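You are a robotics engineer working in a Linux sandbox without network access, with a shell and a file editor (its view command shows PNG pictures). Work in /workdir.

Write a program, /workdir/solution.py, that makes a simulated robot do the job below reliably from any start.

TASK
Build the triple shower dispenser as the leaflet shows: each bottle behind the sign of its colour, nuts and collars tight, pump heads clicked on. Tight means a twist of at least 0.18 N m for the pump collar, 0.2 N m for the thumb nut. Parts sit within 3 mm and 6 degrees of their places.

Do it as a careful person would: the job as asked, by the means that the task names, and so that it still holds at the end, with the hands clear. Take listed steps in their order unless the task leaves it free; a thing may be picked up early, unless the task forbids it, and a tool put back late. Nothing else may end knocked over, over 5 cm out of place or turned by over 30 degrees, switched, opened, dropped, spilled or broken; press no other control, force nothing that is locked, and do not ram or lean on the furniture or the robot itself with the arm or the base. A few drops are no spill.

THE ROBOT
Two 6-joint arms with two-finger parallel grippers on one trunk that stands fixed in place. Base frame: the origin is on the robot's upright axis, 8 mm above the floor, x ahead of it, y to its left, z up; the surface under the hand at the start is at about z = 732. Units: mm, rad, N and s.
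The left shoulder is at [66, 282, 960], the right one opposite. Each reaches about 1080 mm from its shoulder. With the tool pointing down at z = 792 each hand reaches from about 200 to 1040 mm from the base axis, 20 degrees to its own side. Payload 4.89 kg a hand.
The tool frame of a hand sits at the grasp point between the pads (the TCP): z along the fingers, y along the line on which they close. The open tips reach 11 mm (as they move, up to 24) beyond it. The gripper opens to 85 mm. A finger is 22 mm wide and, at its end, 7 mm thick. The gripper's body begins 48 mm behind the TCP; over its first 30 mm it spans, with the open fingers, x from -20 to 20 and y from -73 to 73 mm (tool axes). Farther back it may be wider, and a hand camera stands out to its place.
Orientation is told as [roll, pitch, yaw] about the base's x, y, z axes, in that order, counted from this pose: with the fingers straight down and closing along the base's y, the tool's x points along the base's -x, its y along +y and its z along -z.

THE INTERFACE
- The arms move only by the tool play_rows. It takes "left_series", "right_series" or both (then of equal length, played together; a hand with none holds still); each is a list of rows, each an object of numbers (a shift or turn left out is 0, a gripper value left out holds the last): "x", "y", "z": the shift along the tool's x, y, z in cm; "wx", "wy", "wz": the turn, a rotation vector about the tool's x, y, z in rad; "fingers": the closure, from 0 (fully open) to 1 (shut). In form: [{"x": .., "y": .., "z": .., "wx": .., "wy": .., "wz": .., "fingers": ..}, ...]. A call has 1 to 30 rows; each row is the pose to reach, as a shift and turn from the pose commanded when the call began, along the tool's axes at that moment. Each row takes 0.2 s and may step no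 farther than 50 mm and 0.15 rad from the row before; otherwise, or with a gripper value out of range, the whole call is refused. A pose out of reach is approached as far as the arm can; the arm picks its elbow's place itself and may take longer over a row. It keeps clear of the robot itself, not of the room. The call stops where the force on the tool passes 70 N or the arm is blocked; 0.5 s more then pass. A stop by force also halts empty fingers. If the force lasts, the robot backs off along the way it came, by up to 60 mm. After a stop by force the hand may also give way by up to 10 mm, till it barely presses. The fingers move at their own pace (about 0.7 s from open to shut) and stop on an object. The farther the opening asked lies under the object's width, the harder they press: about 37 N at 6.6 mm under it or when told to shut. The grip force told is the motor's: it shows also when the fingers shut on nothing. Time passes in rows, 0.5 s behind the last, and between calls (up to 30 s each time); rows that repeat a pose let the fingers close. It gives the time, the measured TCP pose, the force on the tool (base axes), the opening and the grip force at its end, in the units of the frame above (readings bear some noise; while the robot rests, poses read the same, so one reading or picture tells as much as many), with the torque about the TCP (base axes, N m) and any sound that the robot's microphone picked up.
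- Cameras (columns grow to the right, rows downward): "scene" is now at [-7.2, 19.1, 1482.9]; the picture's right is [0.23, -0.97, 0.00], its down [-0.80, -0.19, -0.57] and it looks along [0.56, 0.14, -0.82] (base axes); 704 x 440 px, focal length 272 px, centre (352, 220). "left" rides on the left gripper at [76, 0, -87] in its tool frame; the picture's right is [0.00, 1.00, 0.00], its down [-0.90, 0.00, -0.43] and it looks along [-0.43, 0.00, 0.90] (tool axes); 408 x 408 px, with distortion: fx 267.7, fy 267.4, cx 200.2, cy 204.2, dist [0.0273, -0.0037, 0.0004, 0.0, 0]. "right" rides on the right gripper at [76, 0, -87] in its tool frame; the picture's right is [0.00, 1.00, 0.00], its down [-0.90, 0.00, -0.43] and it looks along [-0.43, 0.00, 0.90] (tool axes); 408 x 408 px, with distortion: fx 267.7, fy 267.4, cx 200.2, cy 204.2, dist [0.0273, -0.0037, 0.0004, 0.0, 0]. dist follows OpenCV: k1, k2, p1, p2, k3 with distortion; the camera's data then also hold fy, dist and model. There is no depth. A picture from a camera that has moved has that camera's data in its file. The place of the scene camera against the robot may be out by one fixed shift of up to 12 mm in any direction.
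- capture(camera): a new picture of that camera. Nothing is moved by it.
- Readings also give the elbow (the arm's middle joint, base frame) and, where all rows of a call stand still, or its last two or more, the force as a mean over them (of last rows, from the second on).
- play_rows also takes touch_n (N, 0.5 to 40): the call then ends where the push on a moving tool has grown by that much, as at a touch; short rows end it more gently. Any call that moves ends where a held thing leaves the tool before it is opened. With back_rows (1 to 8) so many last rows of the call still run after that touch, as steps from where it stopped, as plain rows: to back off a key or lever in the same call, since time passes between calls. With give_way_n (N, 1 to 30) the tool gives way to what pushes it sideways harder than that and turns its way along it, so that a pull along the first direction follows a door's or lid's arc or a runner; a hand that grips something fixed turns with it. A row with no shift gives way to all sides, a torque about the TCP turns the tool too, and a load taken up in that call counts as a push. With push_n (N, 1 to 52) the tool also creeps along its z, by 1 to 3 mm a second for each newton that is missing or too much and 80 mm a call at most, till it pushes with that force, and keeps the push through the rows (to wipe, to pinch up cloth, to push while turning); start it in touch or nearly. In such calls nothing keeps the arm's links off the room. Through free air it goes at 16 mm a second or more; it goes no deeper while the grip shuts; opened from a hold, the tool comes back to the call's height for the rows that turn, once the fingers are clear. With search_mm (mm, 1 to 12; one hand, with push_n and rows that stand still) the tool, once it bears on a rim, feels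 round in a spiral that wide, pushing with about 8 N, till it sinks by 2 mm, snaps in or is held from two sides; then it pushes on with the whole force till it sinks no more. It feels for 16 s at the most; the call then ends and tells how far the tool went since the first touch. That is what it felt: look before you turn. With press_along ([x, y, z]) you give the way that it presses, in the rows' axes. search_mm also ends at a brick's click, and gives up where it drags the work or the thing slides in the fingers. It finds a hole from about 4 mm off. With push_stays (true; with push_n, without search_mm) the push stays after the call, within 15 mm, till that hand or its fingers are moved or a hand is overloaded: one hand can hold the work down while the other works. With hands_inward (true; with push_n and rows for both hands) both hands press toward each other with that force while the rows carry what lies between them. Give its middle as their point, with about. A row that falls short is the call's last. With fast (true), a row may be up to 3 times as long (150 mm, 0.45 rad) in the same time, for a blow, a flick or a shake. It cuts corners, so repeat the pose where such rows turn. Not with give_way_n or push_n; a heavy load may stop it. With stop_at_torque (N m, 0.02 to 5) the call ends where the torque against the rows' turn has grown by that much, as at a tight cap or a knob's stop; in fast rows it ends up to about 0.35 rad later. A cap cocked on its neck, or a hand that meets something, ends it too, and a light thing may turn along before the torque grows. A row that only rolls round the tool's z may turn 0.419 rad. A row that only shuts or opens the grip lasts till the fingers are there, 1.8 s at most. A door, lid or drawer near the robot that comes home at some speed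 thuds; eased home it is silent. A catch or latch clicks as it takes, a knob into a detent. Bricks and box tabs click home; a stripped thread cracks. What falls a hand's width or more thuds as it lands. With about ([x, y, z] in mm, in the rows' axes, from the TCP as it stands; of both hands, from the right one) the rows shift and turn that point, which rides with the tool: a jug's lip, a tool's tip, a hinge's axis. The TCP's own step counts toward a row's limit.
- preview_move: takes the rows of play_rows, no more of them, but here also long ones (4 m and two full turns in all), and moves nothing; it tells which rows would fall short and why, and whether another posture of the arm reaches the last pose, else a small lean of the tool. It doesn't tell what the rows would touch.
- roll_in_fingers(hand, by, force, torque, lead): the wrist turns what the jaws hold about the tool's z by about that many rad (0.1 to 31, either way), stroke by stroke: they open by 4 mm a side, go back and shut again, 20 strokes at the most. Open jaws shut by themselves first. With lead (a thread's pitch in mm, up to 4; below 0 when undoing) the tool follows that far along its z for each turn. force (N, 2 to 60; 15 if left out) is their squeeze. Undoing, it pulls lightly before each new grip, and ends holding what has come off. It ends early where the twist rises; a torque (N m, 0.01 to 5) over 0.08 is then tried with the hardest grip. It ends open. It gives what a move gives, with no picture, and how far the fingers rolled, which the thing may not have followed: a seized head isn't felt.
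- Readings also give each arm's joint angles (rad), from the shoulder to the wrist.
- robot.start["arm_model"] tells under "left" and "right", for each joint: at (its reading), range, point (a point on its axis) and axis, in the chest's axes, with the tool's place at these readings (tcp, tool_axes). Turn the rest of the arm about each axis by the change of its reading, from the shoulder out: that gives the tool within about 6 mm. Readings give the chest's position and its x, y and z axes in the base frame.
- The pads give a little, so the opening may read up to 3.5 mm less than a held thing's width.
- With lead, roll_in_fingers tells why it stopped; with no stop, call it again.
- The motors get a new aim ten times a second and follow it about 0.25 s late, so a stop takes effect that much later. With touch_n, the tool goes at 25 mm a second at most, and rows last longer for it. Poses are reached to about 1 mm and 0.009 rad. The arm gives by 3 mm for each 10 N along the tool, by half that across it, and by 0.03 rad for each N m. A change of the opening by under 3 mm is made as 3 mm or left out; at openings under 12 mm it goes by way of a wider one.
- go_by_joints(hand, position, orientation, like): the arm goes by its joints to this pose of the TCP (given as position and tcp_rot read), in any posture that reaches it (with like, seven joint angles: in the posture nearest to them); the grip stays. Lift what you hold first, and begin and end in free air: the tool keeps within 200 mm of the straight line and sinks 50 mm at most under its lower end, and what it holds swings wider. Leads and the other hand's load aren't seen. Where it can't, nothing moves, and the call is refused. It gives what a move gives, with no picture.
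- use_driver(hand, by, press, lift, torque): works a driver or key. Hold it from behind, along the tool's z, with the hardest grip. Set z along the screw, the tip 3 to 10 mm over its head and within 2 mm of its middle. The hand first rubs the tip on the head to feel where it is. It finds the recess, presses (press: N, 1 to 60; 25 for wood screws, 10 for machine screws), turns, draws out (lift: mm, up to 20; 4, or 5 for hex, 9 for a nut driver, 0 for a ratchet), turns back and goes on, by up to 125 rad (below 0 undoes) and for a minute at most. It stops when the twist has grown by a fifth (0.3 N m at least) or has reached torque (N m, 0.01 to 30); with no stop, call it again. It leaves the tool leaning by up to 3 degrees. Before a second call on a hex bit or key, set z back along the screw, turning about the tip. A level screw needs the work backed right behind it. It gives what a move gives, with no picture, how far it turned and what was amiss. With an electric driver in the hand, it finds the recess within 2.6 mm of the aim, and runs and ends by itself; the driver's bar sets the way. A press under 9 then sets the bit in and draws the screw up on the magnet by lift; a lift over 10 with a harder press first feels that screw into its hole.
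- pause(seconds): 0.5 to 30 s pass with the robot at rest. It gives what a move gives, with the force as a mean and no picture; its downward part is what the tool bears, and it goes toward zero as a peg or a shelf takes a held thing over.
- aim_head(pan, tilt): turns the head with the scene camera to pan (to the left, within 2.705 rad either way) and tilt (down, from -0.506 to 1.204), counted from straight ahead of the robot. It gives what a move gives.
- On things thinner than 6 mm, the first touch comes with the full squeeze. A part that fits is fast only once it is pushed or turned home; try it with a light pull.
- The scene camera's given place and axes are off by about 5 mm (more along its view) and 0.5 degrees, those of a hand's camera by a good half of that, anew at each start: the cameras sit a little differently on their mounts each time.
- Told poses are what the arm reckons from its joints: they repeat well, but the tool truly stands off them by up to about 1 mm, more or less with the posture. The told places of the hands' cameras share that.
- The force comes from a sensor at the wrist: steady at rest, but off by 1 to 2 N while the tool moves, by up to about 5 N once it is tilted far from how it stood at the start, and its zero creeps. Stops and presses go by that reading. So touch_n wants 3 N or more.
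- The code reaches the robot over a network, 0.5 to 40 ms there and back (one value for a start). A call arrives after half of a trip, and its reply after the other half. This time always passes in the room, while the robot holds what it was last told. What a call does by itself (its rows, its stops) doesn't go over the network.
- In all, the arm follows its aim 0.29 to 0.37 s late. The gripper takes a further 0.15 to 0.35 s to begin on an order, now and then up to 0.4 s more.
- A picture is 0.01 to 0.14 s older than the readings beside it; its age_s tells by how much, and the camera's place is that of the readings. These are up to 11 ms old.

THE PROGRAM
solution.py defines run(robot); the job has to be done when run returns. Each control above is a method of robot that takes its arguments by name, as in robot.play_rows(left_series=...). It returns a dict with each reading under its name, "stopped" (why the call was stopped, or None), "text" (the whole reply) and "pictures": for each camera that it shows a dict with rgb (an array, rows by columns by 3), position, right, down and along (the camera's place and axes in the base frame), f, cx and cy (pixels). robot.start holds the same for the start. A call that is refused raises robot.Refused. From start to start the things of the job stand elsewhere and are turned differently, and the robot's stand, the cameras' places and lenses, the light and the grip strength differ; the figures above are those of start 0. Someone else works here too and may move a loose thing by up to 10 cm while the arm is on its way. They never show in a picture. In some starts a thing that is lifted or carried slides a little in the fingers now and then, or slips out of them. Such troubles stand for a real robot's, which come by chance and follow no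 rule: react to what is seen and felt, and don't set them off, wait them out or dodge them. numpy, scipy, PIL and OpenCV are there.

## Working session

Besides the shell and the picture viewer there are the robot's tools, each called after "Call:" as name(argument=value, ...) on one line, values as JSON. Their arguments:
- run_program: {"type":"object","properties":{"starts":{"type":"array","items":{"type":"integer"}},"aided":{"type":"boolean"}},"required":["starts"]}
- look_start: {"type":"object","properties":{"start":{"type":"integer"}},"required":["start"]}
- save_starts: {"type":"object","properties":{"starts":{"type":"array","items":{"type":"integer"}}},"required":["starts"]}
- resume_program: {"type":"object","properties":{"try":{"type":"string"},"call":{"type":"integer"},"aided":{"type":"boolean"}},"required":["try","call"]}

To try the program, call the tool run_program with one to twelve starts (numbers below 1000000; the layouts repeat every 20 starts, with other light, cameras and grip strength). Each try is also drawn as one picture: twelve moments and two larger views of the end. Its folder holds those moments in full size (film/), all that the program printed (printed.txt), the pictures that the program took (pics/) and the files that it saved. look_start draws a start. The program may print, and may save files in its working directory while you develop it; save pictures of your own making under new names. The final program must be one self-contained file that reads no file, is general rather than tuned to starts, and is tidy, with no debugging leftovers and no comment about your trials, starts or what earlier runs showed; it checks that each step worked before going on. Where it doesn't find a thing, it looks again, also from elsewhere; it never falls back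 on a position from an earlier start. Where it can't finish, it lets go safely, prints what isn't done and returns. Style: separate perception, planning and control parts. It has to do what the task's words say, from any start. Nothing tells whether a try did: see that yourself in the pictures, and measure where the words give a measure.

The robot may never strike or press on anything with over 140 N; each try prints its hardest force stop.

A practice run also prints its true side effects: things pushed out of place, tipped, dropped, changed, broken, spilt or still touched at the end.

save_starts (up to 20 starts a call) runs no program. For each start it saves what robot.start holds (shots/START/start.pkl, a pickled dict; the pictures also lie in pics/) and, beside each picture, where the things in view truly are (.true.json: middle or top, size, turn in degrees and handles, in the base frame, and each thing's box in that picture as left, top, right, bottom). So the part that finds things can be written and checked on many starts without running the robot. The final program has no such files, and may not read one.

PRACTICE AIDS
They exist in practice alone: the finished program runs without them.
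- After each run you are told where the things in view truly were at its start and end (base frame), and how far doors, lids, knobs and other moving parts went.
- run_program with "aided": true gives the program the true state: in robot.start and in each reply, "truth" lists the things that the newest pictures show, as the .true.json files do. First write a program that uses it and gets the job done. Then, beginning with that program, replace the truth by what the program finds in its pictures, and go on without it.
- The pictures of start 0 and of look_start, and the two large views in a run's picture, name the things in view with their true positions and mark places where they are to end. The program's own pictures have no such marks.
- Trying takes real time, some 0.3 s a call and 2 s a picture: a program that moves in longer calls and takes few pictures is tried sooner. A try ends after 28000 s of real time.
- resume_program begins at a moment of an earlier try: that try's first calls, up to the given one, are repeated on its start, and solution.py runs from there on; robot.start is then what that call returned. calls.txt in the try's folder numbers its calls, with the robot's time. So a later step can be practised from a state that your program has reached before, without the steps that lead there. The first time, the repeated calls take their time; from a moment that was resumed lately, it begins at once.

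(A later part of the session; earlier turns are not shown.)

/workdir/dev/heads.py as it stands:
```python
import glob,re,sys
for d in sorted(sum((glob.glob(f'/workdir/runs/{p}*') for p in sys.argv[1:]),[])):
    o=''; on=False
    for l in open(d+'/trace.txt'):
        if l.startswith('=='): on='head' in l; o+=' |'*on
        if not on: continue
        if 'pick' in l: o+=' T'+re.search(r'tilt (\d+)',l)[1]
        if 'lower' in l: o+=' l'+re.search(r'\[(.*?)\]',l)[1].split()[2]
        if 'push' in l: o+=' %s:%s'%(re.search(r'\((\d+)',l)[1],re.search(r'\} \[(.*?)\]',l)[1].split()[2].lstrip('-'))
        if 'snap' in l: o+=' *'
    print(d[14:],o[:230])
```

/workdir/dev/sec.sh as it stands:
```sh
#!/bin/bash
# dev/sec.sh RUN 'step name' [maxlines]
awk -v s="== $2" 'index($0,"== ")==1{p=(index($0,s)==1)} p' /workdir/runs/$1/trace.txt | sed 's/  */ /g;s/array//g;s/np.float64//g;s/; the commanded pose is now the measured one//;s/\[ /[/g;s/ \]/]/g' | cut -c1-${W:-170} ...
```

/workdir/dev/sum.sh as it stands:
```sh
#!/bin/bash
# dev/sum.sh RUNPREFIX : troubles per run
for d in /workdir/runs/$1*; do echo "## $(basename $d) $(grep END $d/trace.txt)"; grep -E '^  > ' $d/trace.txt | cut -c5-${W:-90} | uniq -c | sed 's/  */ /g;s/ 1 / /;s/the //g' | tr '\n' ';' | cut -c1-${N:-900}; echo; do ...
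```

Call:
run_program(starts=[224,225,226,227,228,229,230,231,232])

```text
start 224: the program ran to its end; ended at 1888 s after 864 calls; force stops 0; side effects: none; picture: runs/049_start224/film.png
truly, at the start (base frame, mm): dispenser stand middle [577.0, -3.0, 795.0], turned -92.0 degrees; drip tray middle [624.0, 549.0, 745.0], turned 6.0 degrees; square bottle middle [509.0, 283.0, 792.0], turned -124.0 degrees; shampoo sign middle [402.0, 255.0, 755.0], turned -91.0 degrees; pump insert middle [627.0, -234.0, 808.0], turned -93.0 degrees; square bottle middle [615.0, 412.0, 792.0], turned -109.0 degrees; conditioner sign middle [405.0, 384.0, 755.0], turned -91.0 degrees; pump insert middle [625.0, -286.0, 808.0], turned -93.0 degrees; square bottle middle [619.0, 214.0, 792.0], turned -85.0 degrees; body wash sign middle [404.0, 319.0, 755.0], turned -91.0 degrees; pump insert middle [622.0, -339.0, 808.0], turned -93.0 degrees; locking bar middle [371.0, 71.0, 753.0], turned -88.0 degrees; pump collar middle [440.0, -90.0, 744.0], turned 68.0 degrees; pump head middle [435.0, -223.0, 756.0], turned -98.0 degrees; pump collar middle [515.0, -198.0, 744.0], turned 61.0 degrees; pump head middle [427.0, -279.0, 756.0], turned -98.0 degrees
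truly, at the end (base frame, mm): dispenser stand middle [577.0, -3.0, 795.0], turned -92.0 degrees; drip tray middle [552.0, -2.0, 755.0], turned -92.0 degrees; square bottle middle [612.0, 60.0, 801.0], turned 179.0 degrees; shampoo sign middle [520.0, 62.0, 758.0], turned -92.0 degrees; pump insert middle [608.0, -66.0, 826.0], turned -78.0 degrees; square bottle middle [610.0, -3.0, 801.0], turned 178.0 degrees; conditioner sign middle [518.0, -1.0, 758.0], turned -92.0 degrees; square bottle middle [608.0, -66.0, 801.0], turned -92.0 degrees; body wash sign middle [516.0, -64.0, 758.0], turned -92.0 degrees; locking bar middle [609.0, -4.0, 836.0], turned -92.0 degrees; pump collar middle [612.0, 60.0, 854.0], turned 156.0 degrees; pump head middle [592.0, 60.0, 890.0], turned -91.0 degrees; pump collar middle [610.0, -3.0, 854.0], turned 160.0 degrees; pump head middle [588.0, -66.0, 890.0], turned -91.0 degrees; pump collar middle [608.0, -66.0, 854.0], turned -173.0 degrees; pump head middle [590.0, -2.0, 890.0], turned -92.0 degrees
The dispenser is built.

start 225: the program ran to its end; ended at 2258 s after 1016 calls; force stops 0; side effects: none; picture: runs/049_start225/film.png
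truly, at the start (base frame, mm): dispenser stand middle [533.0, -72.0, 805.0], turned -5.0 degrees; drip tray middle [455.0, 164.0, 749.0], turned 93.0 degrees; square bottle middle [627.0, 297.0, 802.0], turned -123.0 degrees; shampoo sign middle [376.0, 251.0, 760.0], turned -61.0 degrees; pump insert middle [638.0, -231.0, 820.0], turned -92.0 degrees; square bottle middle [535.0, 429.0, 802.0], turned -85.0 degrees; conditioner sign middle [306.0, 379.0, 760.0], turned -61.0 degrees; pump insert middle [636.0, -290.0, 820.0], turned -92.0 degrees; square bottle middle [591.0, 98.0, 802.0], turned -101.0 degrees; body wash sign middle [341.0, 315.0, 760.0], turned -61.0 degrees; pump insert middle [635.0, -349.0, 820.0], turned -92.0 degrees; locking bar middle [330.0, 15.0, 754.0], turned -97.0 degrees; pump collar middle [552.0, -255.0, 747.0], turned 108.0 degrees; pump head middle [459.0, -159.0, 751.0], turned -85.0 degrees; pump collar middle [516.0, -196.0, 747.0], turned 89.0 degrees; pump head middle [390.0, -282.0, 754.0], turned -90.0 degrees
truly, at the end (base frame, mm): dispenser stand middle [533.0, -72.0, 805.0], turned -5.0 degrees; square bottle middle [466.0, -28.0, 812.0], turned 174.0 degrees; pump insert middle [467.0, -28.0, 840.0], turned -65.0 degrees; square bottle middle [607.0, -42.0, 812.0], turned -96.0 degrees; pump insert middle [538.0, -35.0, 840.0], turned -64.0 degrees; locking bar middle [538.0, -36.0, 852.0], turned 175.0 degrees; pump collar middle [538.0, -35.0, 872.0], turned 11.0 degrees; pump head middle [465.0, -51.0, 912.0], turned -5.0 degrees; pump collar middle [466.0, -28.0, 872.0], turned -14.0 degrees; pump head middle [535.0, -57.0, 912.0], turned -6.0 degrees; pump collar middle [607.0, -42.0, 872.0], turned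 19.0 degrees; pump head middle [605.0, -63.0, 912.0], turned -6.0 degrees; thumb nut middle [406.0, -23.0, 863.0], turned -16.0 degrees; thumb nut middle [667.0, -48.0, 863.0], turned -8.0 degrees; twine spool middle [420.0, -862.0, 785.0], turned -90.0 degrees
The dispenser is built.

start 226: the program ran to its end; ended at 2178 s after 991 calls; force stops 0; side effects: none; picture: runs/049_start226/film.png
truly, at the start (base frame, mm): dispenser stand middle [530.0, 32.0, 798.0], turned -98.0 degrees; drip tray middle [400.0, 257.0, 747.0], turned 88.0 degrees; square bottle middle [534.0, 307.0, 795.0], turned 58.0 degrees; shampoo sign middle [292.0, 215.0, 757.0], turned -108.0 degrees; pump insert middle [566.0, -172.0, 811.0], turned -81.0 degrees; square bottle middle [577.0, 402.0, 795.0], turned -62.0 degrees; conditioner sign middle [334.0, 342.0, 757.0], turned -108.0 degrees; pump insert middle [575.0, -225.0, 811.0], turned -81.0 degrees; square bottle middle [521.0, 228.0, 795.0], turned -82.0 degrees; body wash sign middle [313.0, 278.0, 757.0], turned -108.0 degrees; pump insert middle [584.0, -278.0, 811.0], turned -81.0 degrees; locking bar middle [368.0, -21.0, 754.0], turned -90.0 degrees; pump collar middle [450.0, -185.0, 745.0], turned -27.0 degrees; pump head middle [354.0, -204.0, 758.0], turned -46.0 degrees; pump collar middle [469.0, -240.0, 745.0], turned 84.0 degrees; pump head middle [359.0, -268.0, 758.0], turned -89.0 degrees
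truly, at the end (base frame, mm): dispenser stand middle [529.0, 32.0, 798.0], turned -98.0 degrees; drip tray middle [504.0, 35.0, 757.0], turned 82.0 degrees; square bottle middle [572.0, 92.0, 805.0], turned -8.0 degrees; shampoo sign middle [478.0, 104.0, 760.0], turned -97.0 degrees; pump insert middle [555.0, -36.0, 830.0], turned -68.0 degrees; square bottle middle [563.0, 28.0, 805.0], turned -98.0 degrees; conditioner sign middle [469.0, 41.0, 760.0], turned -98.0 degrees; pump insert middle [563.0, 28.0, 830.0], turned -53.0 degrees; square bottle middle [554.0, -36.0, 805.0], turned -98.0 degrees; body wash sign middle [461.0, -24.0, 760.0], turned -98.0 degrees; pump insert middle [572.0, 92.0, 830.0], turned -41.0 degrees; locking bar middle [562.0, 27.0, 840.0], turned -98.0 degrees; pump collar middle [563.0, 28.0, 859.0], turned -52.0 degrees; pump head middle [535.0, -33.0, 895.0], turned -98.0 degrees; pump collar middle [554.0, -36.0, 859.0], turned 54.0 degrees; pump head middle [543.0, 31.0, 896.0], turned -98.0 degrees
The dispenser is built.

start 227: the program ran to its end; ended at 1863 s after 869 calls; force stops 0; side effects: none; picture: runs/049_start227/film.png
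truly, at the start (base frame, mm): dispenser stand middle [584.0, 215.0, 808.0], turned -169.0 degrees; drip tray middle [445.0, 467.0, 759.0], turned -69.0 degrees; square bottle middle [585.0, 444.0, 806.0], turned -97.0 degrees; shampoo sign middle [342.0, 378.0, 768.0], turned -97.0 degrees; pump insert middle [696.0, 21.0, 822.0], turned -101.0 degrees; square bottle middle [573.0, 534.0, 806.0], turned -100.0 degrees; conditioner sign middle [358.0, 507.0, 768.0], turned -97.0 degrees; pump insert middle [686.0, -31.0, 822.0], turned -101.0 degrees; square bottle middle [675.0, 359.0, 806.0], turned -86.0 degrees; body wash sign middle [350.0, 442.0, 768.0], turned -97.0 degrees; pump insert middle [676.0, -82.0, 822.0], turned -101.0 degrees; locking bar middle [372.0, 179.0, 766.0], turned -100.0 degrees; pump collar middle [591.0, -30.0, 758.0], turned -49.0 degrees; pump head middle [440.0, -5.0, 770.0], turned -76.0 degrees; pump collar middle [587.0, -136.0, 758.0], turned 75.0 degrees; pump head middle [440.0, -58.0, 770.0], turned -23.0 degrees
truly, at the end (base frame, mm): dispenser stand middle [584.0, 216.0, 808.0], turned -169.0 degrees; drip tray middle [580.0, 241.0, 768.0], turned -168.0 degrees; square bottle middle [653.0, 198.0, 815.0], turned -79.0 degrees; shampoo sign middle [635.0, 286.0, 772.0], turned -168.0 degrees; pump insert middle [653.0, 197.0, 840.0], turned -79.0 degrees; square bottle middle [591.0, 185.0, 815.0], turned -168.0 degrees; conditioner sign middle [573.0, 274.0, 772.0], turned -169.0 degrees; pump insert middle [591.0, 185.0, 840.0], turned -77.0 degrees; square bottle middle [529.0, 172.0, 815.0], turned -80.0 degrees; body wash sign middle [511.0, 261.0, 772.0], turned -169.0 degrees; pump insert middle [529.0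, 172.0, 840.0], turned -96.0 degrees; locking bar middle [591.0, 184.0, 850.0], turned 11.0 degrees; pump collar middle [529.0, 172.0, 868.0], turned 169.0 degrees; pump head middle [525.0, 191.0, 903.0], turned -168.0 degrees; pump collar middle [591.0, 185.0, 868.0], turned -44.0 degrees; pump head middle [587.0, 204.0, 904.0], turned -169.0 degrees
The dispenser is built.

start 228: the program ran to its end; ended at 2029 s after 920 calls; force stops 0; side effects: none; picture: runs/049_start228/film.png
truly, at the start (base frame, mm): dispenser stand middle [785.0, 66.0, 795.0], turned 95.0 degrees; drip tray middle [736.0, 368.0, 746.0], turned -86.0 degrees; square bottle middle [931.0, 264.0, 792.0], turned -71.0 degrees; shampoo sign middle [601.0, 264.0, 755.0], turned -95.0 degrees; pump insert middle [811.0, -232.0, 808.0], turned -81.0 degrees; square bottle middle [890.0, 448.0, 792.0], turned -77.0 degrees; conditioner sign middle [613.0, 391.0, 755.0], turned -95.0 degrees; pump insert middle [818.0, -283.0, 808.0], turned -81.0 degrees; square bottle middle [798.0, 274.0, 792.0], turned -93.0 degrees; body wash sign middle [607.0, 327.0, 755.0], turned -95.0 degrees; pump insert middle [826.0, -334.0, 808.0], turned -81.0 degrees; locking bar middle [563.0, 71.0, 752.0], turned -94.0 degrees; pump collar middle [659.0, -116.0, 744.0], turned 146.0 degrees; pump head middle [652.0, -192.0, 757.0], turned -92.0 degrees; pump collar middle [768.0, -153.0, 744.0], turned 88.0 degrees; pump head middle [637.0, -242.0, 757.0], turned -124.0 degrees
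truly, at the end (base frame, mm): dispenser stand middle [784.0, 68.0, 795.0], turned 95.0 degrees; drip tray middle [809.0, 70.0, 755.0], turned 96.0 degrees; square bottle middle [759.0, 4.0, 801.0], turned -85.0 degrees; shampoo sign middle [848.0, 12.0, 759.0], turned 96.0 degrees; square bottle middle [753.0, 65.0, 801.0], turned -85.0 degrees; conditioner sign middle [842.0, 73.0, 759.0], turned 96.0 degrees; pump insert middle [753.0, 65.0, 825.0], turned -55.0 degrees; square bottle middle [747.0, 126.0, 801.0], turned -84.0 degrees; body wash sign middle [836.0, 134.0, 759.0], turned 96.0 degrees; pump insert middle [759.0, 4.0, 825.0], turned -55.0 degrees; locking bar middle [753.0, 64.0, 835.0], turned -85.0 degrees; pump collar middle [759.0, 4.0, 853.0], turned 119.0 degrees; pump head middle [778.0, 6.0, 888.0], turned 96.0 degrees; pump collar middle [753.0, 65.0, 853.0], turned 66.0 degrees; pump head middle [766.0, 128.0, 888.0], turned 95.0 degrees; pump collar middle [747.0, 126.0, 853.0], turned 85.0 degrees
The dispenser is built.

start 229: the program ran to its end; ended at 1825 s after 874 calls; force stops 0; side effects: none; picture: runs/049_start229/film.png
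truly, at the start (base frame, mm): dispenser stand middle [774.0, 83.0, 806.0], turned 94.0 degrees; drip tray middle [925.0, 160.0, 757.0], turned 91.0 degrees; square bottle middle [827.0, 415.0, 803.0], turned -108.0 degrees; shampoo sign middle [740.0, 379.0, 766.0], turned -98.0 degrees; pump insert middle [858.0, -128.0, 819.0], turned -77.0 degrees; square bottle middle [954.0, 397.0, 803.0], turned -94.0 degrees; conditioner sign middle [758.0, 505.0, 766.0], turned -98.0 degrees; pump insert middle [870.0, -179.0, 819.0], turned -77.0 degrees; square bottle middle [815.0, 299.0, 803.0], turned -110.0 degrees; body wash sign middle [749.0, 442.0, 766.0], turned -98.0 degrees; pump insert middle [881.0, -229.0, 819.0], turned -77.0 degrees; locking bar middle [605.0, 158.0, 765.0], turned -91.0 degrees; pump collar middle [783.0, -124.0, 756.0], turned 94.0 degrees; pump head middle [692.0, -161.0, 769.0], turned -97.0 degrees; pump collar middle [788.0, -188.0, 756.0], turned 85.0 degrees; pump head middle [674.0, -218.0, 769.0], turned -142.0 degrees
truly, at the end (base frame, mm): dispenser stand middle [773.0, 83.0, 806.0], turned 93.0 degrees; drip tray middle [799.0, 84.0, 766.0], turned -87.0 degrees; square bottle middle [746.0, 20.0, 812.0], turned -177.0 degrees; shampoo sign middle [835.0, 24.0, 770.0], turned 93.0 degrees; pump insert middle [742.0, 82.0, 837.0], turned -56.0 degrees; square bottle middle [742.0, 82.0, 812.0], turned -86.0 degrees; conditioner sign middle [831.0, 86.0, 770.0], turned 93.0 degrees; pump insert middle [745.0, 20.0, 837.0], turned -73.0 degrees; square bottle middle [739.0, 143.0, 812.0], turned -87.0 degrees; body wash sign middle [828.0, 148.0, 770.0], turned 92.0 degrees; pump insert middle [739.0, 143.0, 837.0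], turned -38.0 degrees; locking bar middle [742.0, 81.0, 847.0], turned -87.0 degrees; pump collar middle [746.0, 20.0, 864.0], turned -154.0 degrees; pump head middle [758.0, 144.0, 900.0], turned 94.0 degrees; pump collar middle [742.0, 82.0, 864.0], turned -139.0 degrees; pump head middle [762.0, 83.0, 900.0], turned 94.0 degrees
The dispenser is built.

start 230: the program ran to its end; ended at 2159 s after 1012 calls; force stops 0; side effects: none; picture: runs/049_start230/film.png
truly, at the start (base frame, mm): dispenser stand middle [538.0, 69.0, 794.0], turned 76.0 degrees; drip tray middle [471.0, 344.0, 743.0], turned -84.0 degrees; square bottle middle [663.0, 327.0, 791.0], turned -88.0 degrees; shampoo sign middle [323.0, 269.0, 753.0], turned -116.0 degrees; pump insert middle [644.0, -154.0, 808.0], turned -105.0 degrees; square bottle middle [602.0, 425.0, 791.0], turned -77.0 degrees; conditioner sign middle [382.0, 387.0, 753.0], turned -116.0 degrees; pump insert middle [631.0, -206.0, 808.0], turned -105.0 degrees; square bottle middle [572.0, 300.0, 791.0], turned -97.0 degrees; body wash sign middle [353.0, 328.0, 753.0], turned -116.0 degrees; pump insert middle [617.0, -257.0, 808.0], turned -105.0 degrees; locking bar middle [363.0, 49.0, 749.0], turned -75.0 degrees; pump collar middle [469.0, -128.0, 742.0], turned 96.0 degrees; pump head middle [446.0, -196.0, 756.0], turned 17.0 degrees; pump collar middle [535.0, -172.0, 742.0], turned 96.0 degrees; pump head middle [442.0, -257.0, 756.0], turned -73.0 degrees
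truly, at the end (base frame, mm): dispenser stand middle [537.0, 69.0, 794.0], turned 76.0 degrees; drip tray middle [561.0, 63.0, 753.0], turned -104.0 degrees; square bottle middle [491.0, 15.0, 801.0], turned -104.0 degrees; shampoo sign middle [581.0, -7.0, 757.0], turned 76.0 degrees; pump insert middle [521.0, 139.0, 826.0], turned -74.0 degrees; square bottle middle [506.0, 77.0, 801.0], turned -103.0 degrees; conditioner sign middle [596.0, 55.0, 757.0], turned 76.0 degrees; pump insert middle [506.0, 77.0, 826.0], turned -89.0 degrees; square bottle middle [521.0, 139.0, 801.0], turned -104.0 degrees; body wash sign middle [611.0, 116.0, 757.0], turned 76.0 degrees; pump insert middle [491.0, 15.0, 826.0], turned -81.0 degrees; locking bar middle [506.0, 76.0, 836.0], turned -104.0 degrees; pump collar middle [521.0, 139.0, 855.0], turned -164.0 degrees; pump head middle [540.0, 134.0, 891.0], turned 76.0 degrees; pump collar middle [491.0, 15.0, 855.0], turned -180.0 degrees; pump head middle [511.0, 10.0, 891.0], turned 76.0 degrees
The dispenser is built.

start 231: the program ran to its end; ended at 1853 s after 870 calls; force stops 0; side effects: none; picture: runs/049_start231/film.png
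truly, at the start (base frame, mm): dispenser stand middle [682.0, 50.0, 808.0], turned -102.0 degrees; drip tray middle [802.0, 548.0, 755.0], turned 12.0 degrees; square bottle middle [600.0, 292.0, 805.0], turned -89.0 degrees; shampoo sign middle [461.0, 304.0, 765.0], turned -112.0 degrees; pump insert middle [663.0, -193.0, 823.0], turned -96.0 degrees; square bottle middle [718.0, 383.0, 805.0], turned -59.0 degrees; conditioner sign middle [514.0, 433.0, 765.0], turned -112.0 degrees; pump insert middle [657.0, -249.0, 823.0], turned -96.0 degrees; square bottle middle [740.0, 281.0, 805.0], turned -120.0 degrees; body wash sign middle [488.0, 368.0, 765.0], turned -112.0 degrees; pump insert middle [652.0, -305.0, 823.0], turned -96.0 degrees; locking bar middle [432.0, 67.0, 761.0], turned -91.0 degrees; pump collar middle [592.0, -141.0, 754.0], turned 80.0 degrees; pump head middle [518.0, -67.0, 766.0], turned 166.0 degrees; pump collar middle [588.0, -198.0, 754.0], turned 81.0 degrees; pump head middle [492.0, -150.0, 766.0], turned -104.0 degrees
truly, at the end (base frame, mm): dispenser stand middle [682.0, 50.0, 808.0], turned -102.0 degrees; drip tray middle [655.0, 57.0, 765.0], turned -102.0 degrees; square bottle middle [731.0, 109.0, 816.0], turned -100.0 degrees; shampoo sign middle [634.0, 130.0, 769.0], turned -102.0 degrees; pump insert middle [731.0, 109.0, 842.0], turned -70.0 degrees; square bottle middle [717.0, 43.0, 816.0], turned -101.0 degrees; conditioner sign middle [620.0, 64.0, 769.0], turned -102.0 degrees; pump insert middle [717.0, 43.0, 842.0], turned -72.0 degrees; square bottle middle [702.0, -23.0, 816.0], turned -102.0 degrees; body wash sign middle [606.0, -2.0, 769.0], turned -102.0 degrees; pump insert middle [702.0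, -23.0, 842.0], turned -72.0 degrees; locking bar middle [716.0, 42.0, 853.0], turned -102.0 degrees; pump collar middle [702.0, -23.0, 873.0], turned -179.0 degrees; pump head middle [681.0, -18.0, 911.0], turned -103.0 degrees; pump collar middle [731.0, 109.0, 873.0], turned -145.0 degrees; pump head middle [710.0, 113.0, 911.0], turned -102.0 degrees
The dispenser is built.

start 232: the program ran to its end; ended at 2059 s after 900 calls; force stops 0; side effects: none; picture: runs/049_start232/film.png
truly, at the start (base frame, mm): dispenser stand middle [555.0, 169.0, 808.0], turned -89.0 degrees; drip tray middle [454.0, 650.0, 752.0], turned -167.0 degrees; square bottle middle [574.0, 476.0, 804.0], turned -90.0 degrees; shampoo sign middle [457.0, 405.0, 763.0], turned -85.0 degrees; pump insert middle [634.0, -81.0, 822.0], turned -74.0 degrees; square bottle middle [577.0, 572.0, 804.0], turned -89.0 degrees; conditioner sign middle [444.0, 548.0, 763.0], turned -85.0 degrees; pump insert middle [649.0, -137.0, 822.0], turned -74.0 degrees; square bottle middle [552.0, 393.0, 804.0], turned -83.0 degrees; body wash sign middle [451.0, 477.0, 763.0], turned -85.0 degrees; pump insert middle [665.0, -193.0, 822.0], turned -74.0 degrees; locking bar middle [364.0, 172.0, 759.0], turned -106.0 degrees; pump collar middle [544.0, -34.0, 751.0], turned 90.0 degrees; pump head middle [422.0, -55.0, 765.0], turned -87.0 degrees; pump collar middle [516.0, -108.0, 751.0], turned 113.0 degrees; pump head middle [422.0, -103.0, 765.0], turned -170.0 degrees
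truly, at the end (base frame, mm): dispenser stand middle [555.0, 169.0, 808.0], turned -89.0 degrees; drip tray middle [528.0, 168.0, 763.0], turned 91.0 degrees; square bottle middle [590.0, 239.0, 815.0], turned -89.0 degrees; shampoo sign middle [488.0, 238.0, 767.0], turned -89.0 degrees; pump insert middle [592.0, 99.0, 842.0], turned -59.0 degrees; square bottle middle [591.0, 169.0, 815.0], turned -89.0 degrees; conditioner sign middle [489.0, 167.0, 767.0], turned -89.0 degrees; pump insert middle [589.0, 239.0, 842.0], turned -3.0 degrees; square bottle middle [592.0, 99.0, 815.0], turned -89.0 degrees; body wash sign middle [491.0, 98.0, 767.0], turned -89.0 degrees; pump insert middle [592.0, 169.0, 842.0], turned -59.0 degrees; locking bar middle [591.0, 169.0, 853.0], turned -89.0 degrees; pump collar middle [592.0, 99.0, 874.0], turned -32.0 degrees; pump head middle [570.0, 169.0, 913.0], turned -90.0 degrees; pump collar middle [590.0, 239.0, 874.0], turned -21.0 degrees; pump head middle [570.0, 98.0, 913.0], turned -88.0 degrees
The dispenser is built.
```

```bash
cd /workdir; dev/sum.sh 049 | cut -c1-170; python3 dev/heads.py 049 | cut -c1-200
```

```text
## 049_start224 END t 1888 real 3104 calls 866
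 The dispenser is built.;

## 049_start225 END t 2258 real 3406 calls 1018
 The dispenser is built.;

## 049_start226 END t 2178 real 3564 calls 993
 right collar: collar slipped out of fingers; The dispenser is built.;

## 049_start227 END t 1863 real 3099 calls 871
 The dispenser is built.;

## 049_start228 END t 2028 real 3184 calls 922
 middle collar: fingers did not close on collar; The dispenser is built.;

## 049_start229 END t 1825 real 2897 calls 876
 The dispenser is built.;

## 049_start230 END t 2159 real 3390 calls 1014
 tray: tray slipped out of fingers; left nut: fingers did not close on nut; The dispenser is built.;

## 049_start231 END t 1853 real 2912 calls 872
 The dispenser is built.;

## 049_start232 END t 2059 real 3409 calls 902
 left insert: insert lies otherwise than it seemed; The dispenser is built.;

049_start224  | T0 l8.9 12:3.4 20:1.5 * 28:4. 25:0. | T0 l8.8 12:4. 20:0.9 * 28:4.2 25:0. | T0 l9.9 12:3.9 20:1.1 * 28:4.8 25:0.
049_start225  | T120 l-1. T60 l9.4 T0 12:2.8 20:0.9 * 28:4.7 25:0. | T15 l6.3 12:3.5 * 20:5. 25:0. | T30 l10.3 12:4. 20:1.1 * 28:4.7 25:0.
049_start226  | T0 l8.9 12:3.9 20:0.8 * 28:4.8 25:0.1 | T0 l9.8 12:3.9 20:1. * 28:4.6 25:0.1 | T0 l7.4 12:3.9 * 20:4.9 25:0.1
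049_start227  | T0 l8.1 12:3.8 * 20:4.1 25:0. | T0 l8.8 12:3.7 20:0.9 * 28:5. 25:0. | T0 l8.7 12:3.8 * 20:4.5 25:0.
049_start228  | T0 l9.5 12:4.3 20:1.3 * 28:4.3 25:0. | T0 l8.3 * 12:6.3 25:1.1 | T0 l9.8 12:4.2 * 20:5. 25:0.1
049_start229  | T0 l9. 12:3.4 20:0. 28:0.2 * 24:5.5 25:0. | T0 l8.7 12:3.8 * 20:4.9 25:0.1 | T0 l7.8 * 12:7.7 25:0.1
049_start230  | T0 l9.3 12:3.4 20:1.5 * 28:4.5 25:0. | T0 l9.1 12:4.1 * 20:4.6 25:0.2 | T0 l7.6 12:3.7 * 20:3.9 25:0.1
049_start231  | T0 l9.2 12:4. 20:1.3 * 28:4.1 25:0. | T0 l8.4 12:2.7 20:1.8 * 28:3.8 25:0. | T0 l6. 12:2.4 * 20:3.8 25:0.
049_start232  | T0 l7.2 12:2.8 * 20:4.5 25:0. | T0 l7.7 12:3.3 * 20:4.5 25:0.1 | T0 l8.2 12:2.4 20:0.9 28:1. * 24:4. 25:0.
```

View /workdir/runs/049_start225/film.png

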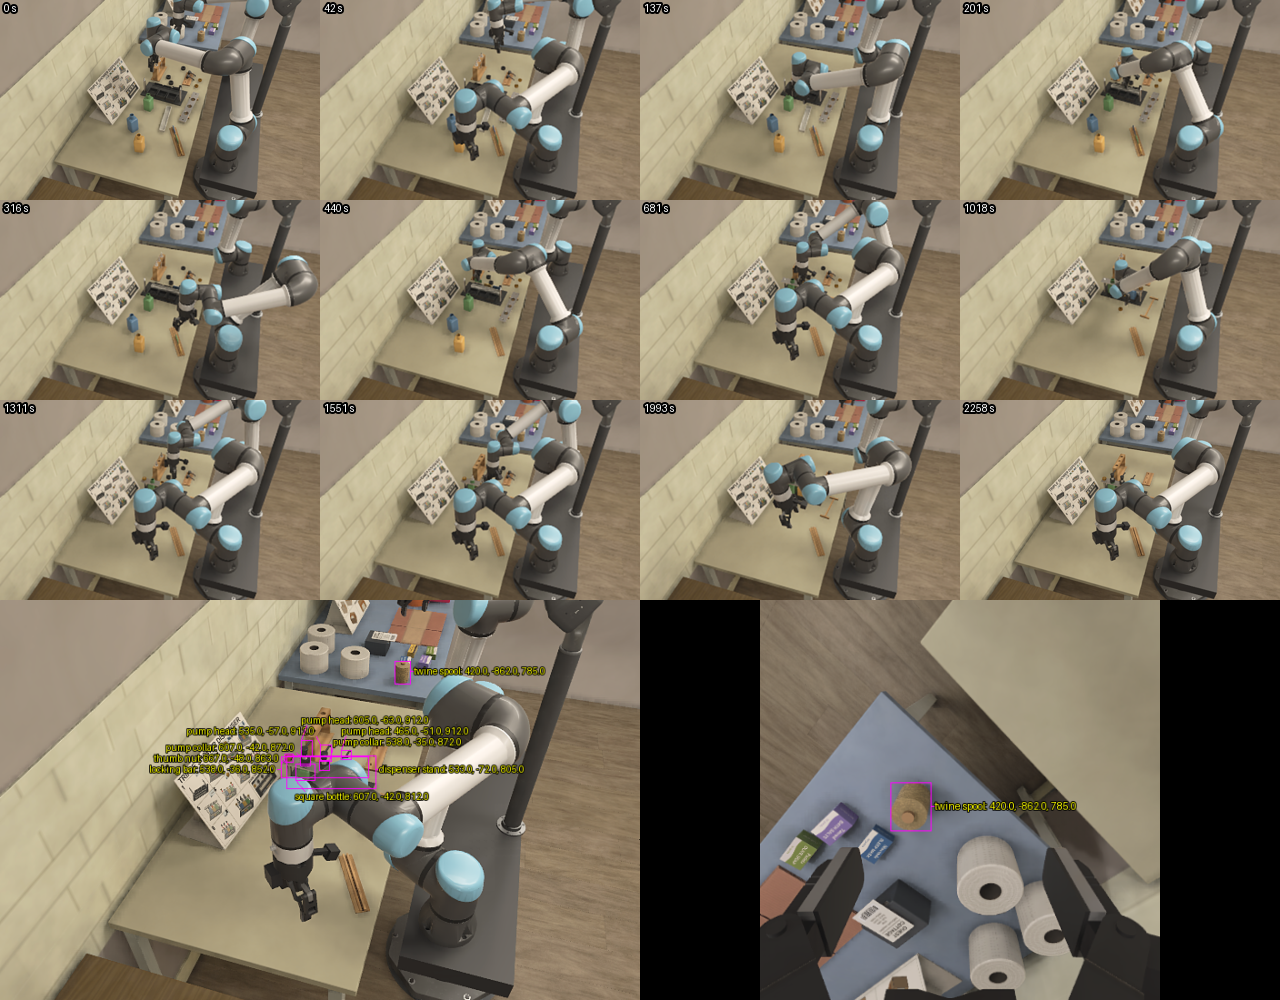

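```bash
cd /workdir && W=130 dev/sec.sh 049_start228 'middle collar' 12; W=130 dev/sec.sh 049_start230 'left nut' 12;  W=130 dev/sec.sh 049_start232 'left insert' 10; grep -h 'torque asked' runs/049_start224/trace.txt | head -3 | cut -c1-250; for d in runs/049_*; do echo $d $(grep -c 'torque asked' $d/trace.txt) $(grep -c 'heard snap' $d/trace.txt) $(grep -o 'heard [a-z]* open' $d/trace.txt | grep -v snap | tr '\n' ' '); done
```

```text
== middle collar view 111 call 646 t 1445 real 2178
 pick right at [768.4 -152.9 0.] up 0 cost 0.0 tilt 0 lift 30 
 sight [-0.1 0.2 0.4] [-0. -0. -0.] like 0.89 0.91
 !! the fingers did not close on the collar in grip [view 113 call 662] 
 > middle collar: the fingers did not close on the collar
 stand 0.80 [-0.3 -0.1 0.] [0. 0. 0.1]
 search collar [('0.91', ([832.2, -115.6, 0.]), 0)]
 pick right at [832.2 -115.6 0.] up 0 cost 0.0 tilt 0 lift 30 
 sight [0.1 -0.1 0.5] [-0. 0. 0.] like 0.88 0.91
 held 30.1/29.8 t1568.2
 stand 0.83 [0.4 0.2 0.] [0. 0. 0.]
 lower [-0.2 0.4 6.3] [0.2 0.2 -0.2] [0.7 0.1 -0.3]
== left nut view 86 call 450 t 732 real 929
 pick right at [376.3 -255.9 -0.] up 0 cost 0.0 tilt 0 lift 30 
 sight [-0.2 0.6 0.3] [-0. 0. 0.] like 0.90 0.90
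 !! the fingers did not close on the nut in grip [view 88 call 468] 
 > left nut: the fingers did not close on the nut
 stand 0.79 [0.1 0.1 0.] [0. 0. 0.]
 search nut [('0.89', ([329.2, -300.7, -0.]), 0)]
 pick right at [329.2 -300.7 -0.] up 0 cost 0.0 tilt 15 lift 30 RELAY
 sight [0.1 -0. 0.] [0. 0. 0.] like 0.75 0.82
 held 25.2/25.2 t850.3
 lower [0.1 -0. -0.3] [0. -0.2 -0.2] [0.2 -0.5 -1.2]
 search nut [('0.89', ([660.5, -30.4, -0.]), 0)]
== left insert view 87 call 484 t 1145 real 1744
 pick left at [659.3 -139.6 10.2] up 5 cost 0.0 tilt 0 lift 120 
 !! the insert lies otherwise than it seemed in sight [view 89 call 490] 
 > left insert: the insert lies otherwise than it seemed
 stand 0.78 [0.2 0.3 0.] [0. 0. -0.]
 search insert [('0.83', ([651.3, -135.9, 9.]), 1)]
 pick left at [651.3 -135.9 9.] up 1 cost 0.0 tilt 0 lift 120 
 sight [0.5 -0.9 0.] [-0.3 -0.1 -0.] like 0.80 0.85
 held 16.1/16.2 t1226.2
 hold SLID (1.0,) [-0.9 -0.1 2.4] [0.3 0.8 -0.] view 98
    ~ t888.3 the twist at the wrist rose to the torque asked for | heard  open 37.1 [613.6 112.  870.3] [-0.1  1.2 -0.2]
    ~ t1135.0 the twist at the wrist rose to the torque asked for | heard  open 36.8 [ 604.9 -120.   871.8] [-0.3  0.9 -0.9]
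    ~ t1432.2 the twist at the wrist rose to the torque asked for | heard  open 45.6 [611.3  60.3 873.7] [-0.6  1.5 -0.1]
runs/049_start224 5 3 heard open heard open heard open heard open heard open
runs/049_start225 5 3 heard open heard open heard open heard open heard open heard open heard open
runs/049_start226 5 3 heard open heard open heard open heard open heard open heard open heard open
runs/049_start227 5 3 heard open heard open heard open heard open heard open heard open
runs/049_start228 5 3 heard open heard open heard open heard open heard open
runs/049_start229 5 3 heard open heard open heard open heard open heard open
runs/049_start230 5 3 heard open heard open heard open heard open heard open heard open
runs/049_start231 5 3 heard open heard open heard open heard open heard open heard open
runs/049_start232 5 3 heard open heard open heard open heard open heard open heard open
```

```bash
cd /workdir && cat src/10_geometry.py && sed -n 99,166p src/20_models.py
```

```text
import copy
import functools
import itertools
from typing import NamedTuple

import cv2
import numpy as np
from scipy.spatial import ConvexHull
from scipy.spatial.transform import Rotation

# =============================================================================
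# GEOMETRY: poses are 4 x 4 matrices, lengths are in mm
# =============================================================================
PI = np.pi
UP = np.array([0.0, 0.0, 1.0])
SIDES = ("left", "right")


def pose(position=(0, 0, 0), axes=None):
    frame = np.eye(4)
    frame[:3, 3] = position
    if axes is not None:
        frame[:3, :3] = axes
    return frame


def shift(x=0.0, y=0.0, z=0.0):
    return pose((x, y, z))


def raised(frame, height):
    return shift(z=height) @ frame


def turn(axis, angle):
    """A turn about the x (0), y (1) or z (2) axis."""
    frame = np.eye(4)
    i, j = (axis + 1) % 3, (axis + 2) % 3
    frame[i, i] = frame[j, j] = np.cos(angle)
    frame[j, i], frame[i, j] = np.sin(angle), -np.sin(angle)
    return frame


def inverse(frame):
    return pose(-frame[:3, :3].T @ frame[:3, 3], frame[:3, :3].T)


def apply(frame, points):
    return np.asarray(points, float) @ frame[:3, :3].T + frame[:3, 3]


def nudged(frame, move=(0, 0, 0), spin=(0, 0, 0), about=None):
    """The frame after a shift and a turn (about its origin or a point) in base axes."""
    axes = Rotation.from_rotvec(spin).as_matrix()
    about = frame[:3, 3] if about is None else np.asarray(about, float)
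    return pose(about + axes @ (frame[:3, 3] - about) + move, axes @ frame[:3, :3])


def difference(start, end):
    """The shift and the rotation vector, in base axes, that lead from one frame to another."""
    return end[:3, 3] - start[:3, 3], Rotation.from_matrix(end[:3, :3] @ start[:3, :3].T).as_rotvec()


def length(vector):
    return np.linalg.norm(vector, axis=-1)


def dot(a, b):
    return (a * b).sum(-1)


def unit(vector):
    return vector / np.maximum(length(vector), 1e-9)[..., None]


def wrap(angle):
    return (angle + PI) % (2 * PI) - PI


def bearing(vector):
    return np.arctan2(vector[..., 1], vector[..., 0])


def ring(radius, z, x=0.0, y=0.0, count=28):
    angles = np.arange(count) * 2 * PI / count
    return np.column_stack([x + radius * np.cos(angles), y + radius * np.sin(angles), np.full(count, z, float)])


def rectangle(half_x, half_y, z, x=0.0, y=0.0, rounding=0.0):
    points = []
    for quarter, (sx, sy) in enumerate(((1, 1), (-1, 1), (-1, -1), (1, -1))):
        for angle in (quarter + np.linspace(0, 1, 5 if rounding else 1)) * PI / 2:
            points.append((x + sx * (half_x - rounding) + rounding * np.cos(angle),
                           y + sy * (half_y - rounding) + rounding * np.sin(angle), z))
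    return np.array(points)


def block(half_x, half_y, low, high, x=0.0, y=0.0, rounding=0.0):
    return np.vstack([rectangle(half_x, half_y, z, x, y, rounding) for z in (low, high)])


def lathe(*profile, x=0.0, y=0.0):
    """The corners of an upright round body, from (radius, height) pairs."""
    return np.vstack([ring(radius, z, x, y) for radius, z in profile])


def rod(start, end, radius):
    start, end = np.array(start, float), np.array(end, float)
    axes = Rotation.align_vectors([unit(end - start)], [UP])[0].as_matrix()
    return np.vstack([ring(radius, 0, count=16) @ axes.T + point for point in (start, end)])


class Shape:
    """A union of convex solids, with sample points on every edge that a camera could see.

    Marks are closed lines on level faces, such as the rims of holes, each with the sign of its face's normal.
    Hollows are convex spaces that are cut out of the solids.
    """

    def __init__(self, solids, marks=(), step=2.0, hollows=()):
        self.hollow = Shape(hollows, step=100.0) if hollows else None
        self.corners = np.vstack(solids)
        self.middle = (self.corners.min(0) + self.corners.max(0)) / 2
        self.half = np.ptp(self.corners, axis=0) / 2
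        self.radius = length(self.corners - self.middle).max()
        planes, edges = [], []
        for index, corners in enumerate(solids):
            hull = ConvexHull(corners)
            planes.append(np.unique(hull.equations.round(5), axis=0))
            normals = hull.equations[:, :3]
            for face, corner in itertools.product(range(len(normals)), range(3)):
                other = hull.neighbors[face, corner]
                if other > face and normals[face] @ normals[other] < 0.99999:
                    start, end = corners[np.delete(hull.simplices[face], corner)]
                    edges.append((start, end, normals[face], normals[other], index))
        for line, sign in marks:
            edges += [(start, end, sign * UP, sign * UP, -1) for start, end in zip(line, np.roll(line, 1, 0))]
        self.planes = np.vstack(planes).astype(np.float32)
        self.first_plane = np.cumsum([0] + [len(p) for p in planes[:-1]])
        rows = []
        for start, end, normal_a, normal_b, index in edges:
            size = length(end - start)
            count = max(1, round(size / step))
            rows += [np.r_[start + (end - start) * (i + 0.5) / count, (end - start) / size, normal_a, normal_b,
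                           size / count, index] for i in range(count)]
        rows = np.array(rows)
        inside = self.depths(rows[:, :3]) < 0.02
        inside[np.arange(len(rows)), rows[:, 13].astype(int)] = False
        rows = rows[~inside.any(1) | (rows[:, 13] < 0)]
        self.points, self.tangents, self.normal_a, self.normal_b = np.split(rows[:, :12], 4, axis=1)
        self.sizes, self.owner = rows[:, 12], rows[:, 13].astype(int)
        self.sharp = ((self.normal_a * self.normal_b).sum(1) < 0.45) | (self.owner < 0)
        points = np.vstack([self.corners, self.points] + [corners.mean(0) for corners in solids])
        points = points[self.distances(points) < 0.5]
        self.sparse = points[np.unique((points / 4).round(), axis=0, return_index=True)[1]]

    def depths(self, points):
        """How far each point lies outside each solid (below zero: inside)."""
        return np.maximum.reduceat(points @ self.planes[:, :3].T + self.planes[:, 3], self.first_plane, axis=1)

    def distances(self, points):
        outside = self.depths(points).min(1)
        return np.maximum(outside, -self.hollow.distances(points)) if self.hollow else outside

    def spans(self, eye, points, margin):
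        """Where the line from the eye to each point enters and leaves each solid, grown by the margin."""
        at_eye = (self.planes[:, :3] @ eye + self.planes[:, 3] - margin).astype(np.float32)
        slope = (points - eye).astype(np.float32) @ self.planes[:, :3].T
        slope[slope == 0] = 1e-9
        crossing = -at_eye / slope
        enters = np.maximum.reduceat(np.where(slope < 0, crossing, 0), self.first_plane, axis=1)
        leaves = np.minimum.reduceat(np.where(slope > 0, crossing, 1), self.first_plane, axis=1)
        return enters, leaves

    def hides(self, eye, points, margin=-0.05):
        """Whether the shape stands between the eye and each point."""
        enters, leaves = self.spans(eye, points, margin)
        hidden = enters < leaves
        if self.hollow:
            first, last = self.hollow.spans(eye, points, -margin)
            hidden &= ~((first[:, None] <= enters[..., None]) & (last[:, None] >= leaves[..., None])).any(2)
        return hidden.any(1)




class Thing:
    """A part or a fixture at its place."""

    def __init__(self, kind, frame, scale, colour=None, shape=None):
        self.kind, self.frame, self.scale, self.colour = kind, frame, scale, colour
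        self.shape = shape or SHAPES[kind]

    def __str__(self):
        return f"{self.colour} {self.kind}" if self.colour in COLOUR_ORDER else self.kind

    def at(self, frame):
        return Thing(self.kind, frame, self.scale, self.colour, self.shape)

    @property
    def paint(self):
        return self.colour or PAINT_OF[self.kind]

    @property
    def position(self):
        return self.frame[:3, 3]

    @property
    def pivot(self):
        return self.to_base(self.shape.middle)

    @property
    def heights(self):
        """The heights of the lowest and the highest point."""
        heights = self.shape.corners @ self.frame[2, :3] * self.scale + self.frame[2, 3]
        return heights.min(), heights.max()

    def to_base(self, points):
        return apply(self.frame, np.asarray(points) * self.scale)

    def to_local(self, points):
        return apply(inverse(self.frame), points) / self.scale

    def place(self, x=0.0, y=0.0, z=0.0):
        """The frame at a point of the model."""
        return self.frame @ pose(np.array([x, y, z]) * self.scale)

    def resting(self, down, height):
        """The thing over the origin, with that direction of its own down and its lowest point at the height."""
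        thing = self.at(pose(axes=Rotation.align_vectors([-UP], [down])[0].as_matrix()))
        return self.at(shift(*-thing.pivot[:2], height - thing.heights[0]) @ thing.frame)

    def distance_to(self, points, cap=20.0):
        """The least distance to the points (below zero: one lies inside), where it is less than the cap."""
        local = self.to_local(points)
        local = local[(abs(local - self.shape.middle) < self.shape.half + cap).all(1)]
        return min(cap, self.shape.distances(local).min() * self.scale) if len(local) else cap

    def gap(self, other, cap=20.0):
        beyond = np.maximum(abs(self.to_local(other.pivot) - self.shape.middle) - self.shape.half, 0)
        if length(beyond) * self.scale > other.shape.radius * other.scale + cap:
            return cap
        return min(a.distance_to(b.to_base(b.shape.sparse), cap) for a, b in ((self, other), (other, self)))

    def hides(self, eye, points):
        sight, to_middle = unit(points - eye), self.pivot - eye
        near = length(np.cross(sight, to_middle)) < self.shape.radius * self.scale
        if near.any():
            near[near] = self.shape.hides(self.to_local(eye), self.to_local((points - 1.5 * sight)[near]), 0.3)
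        return near
```

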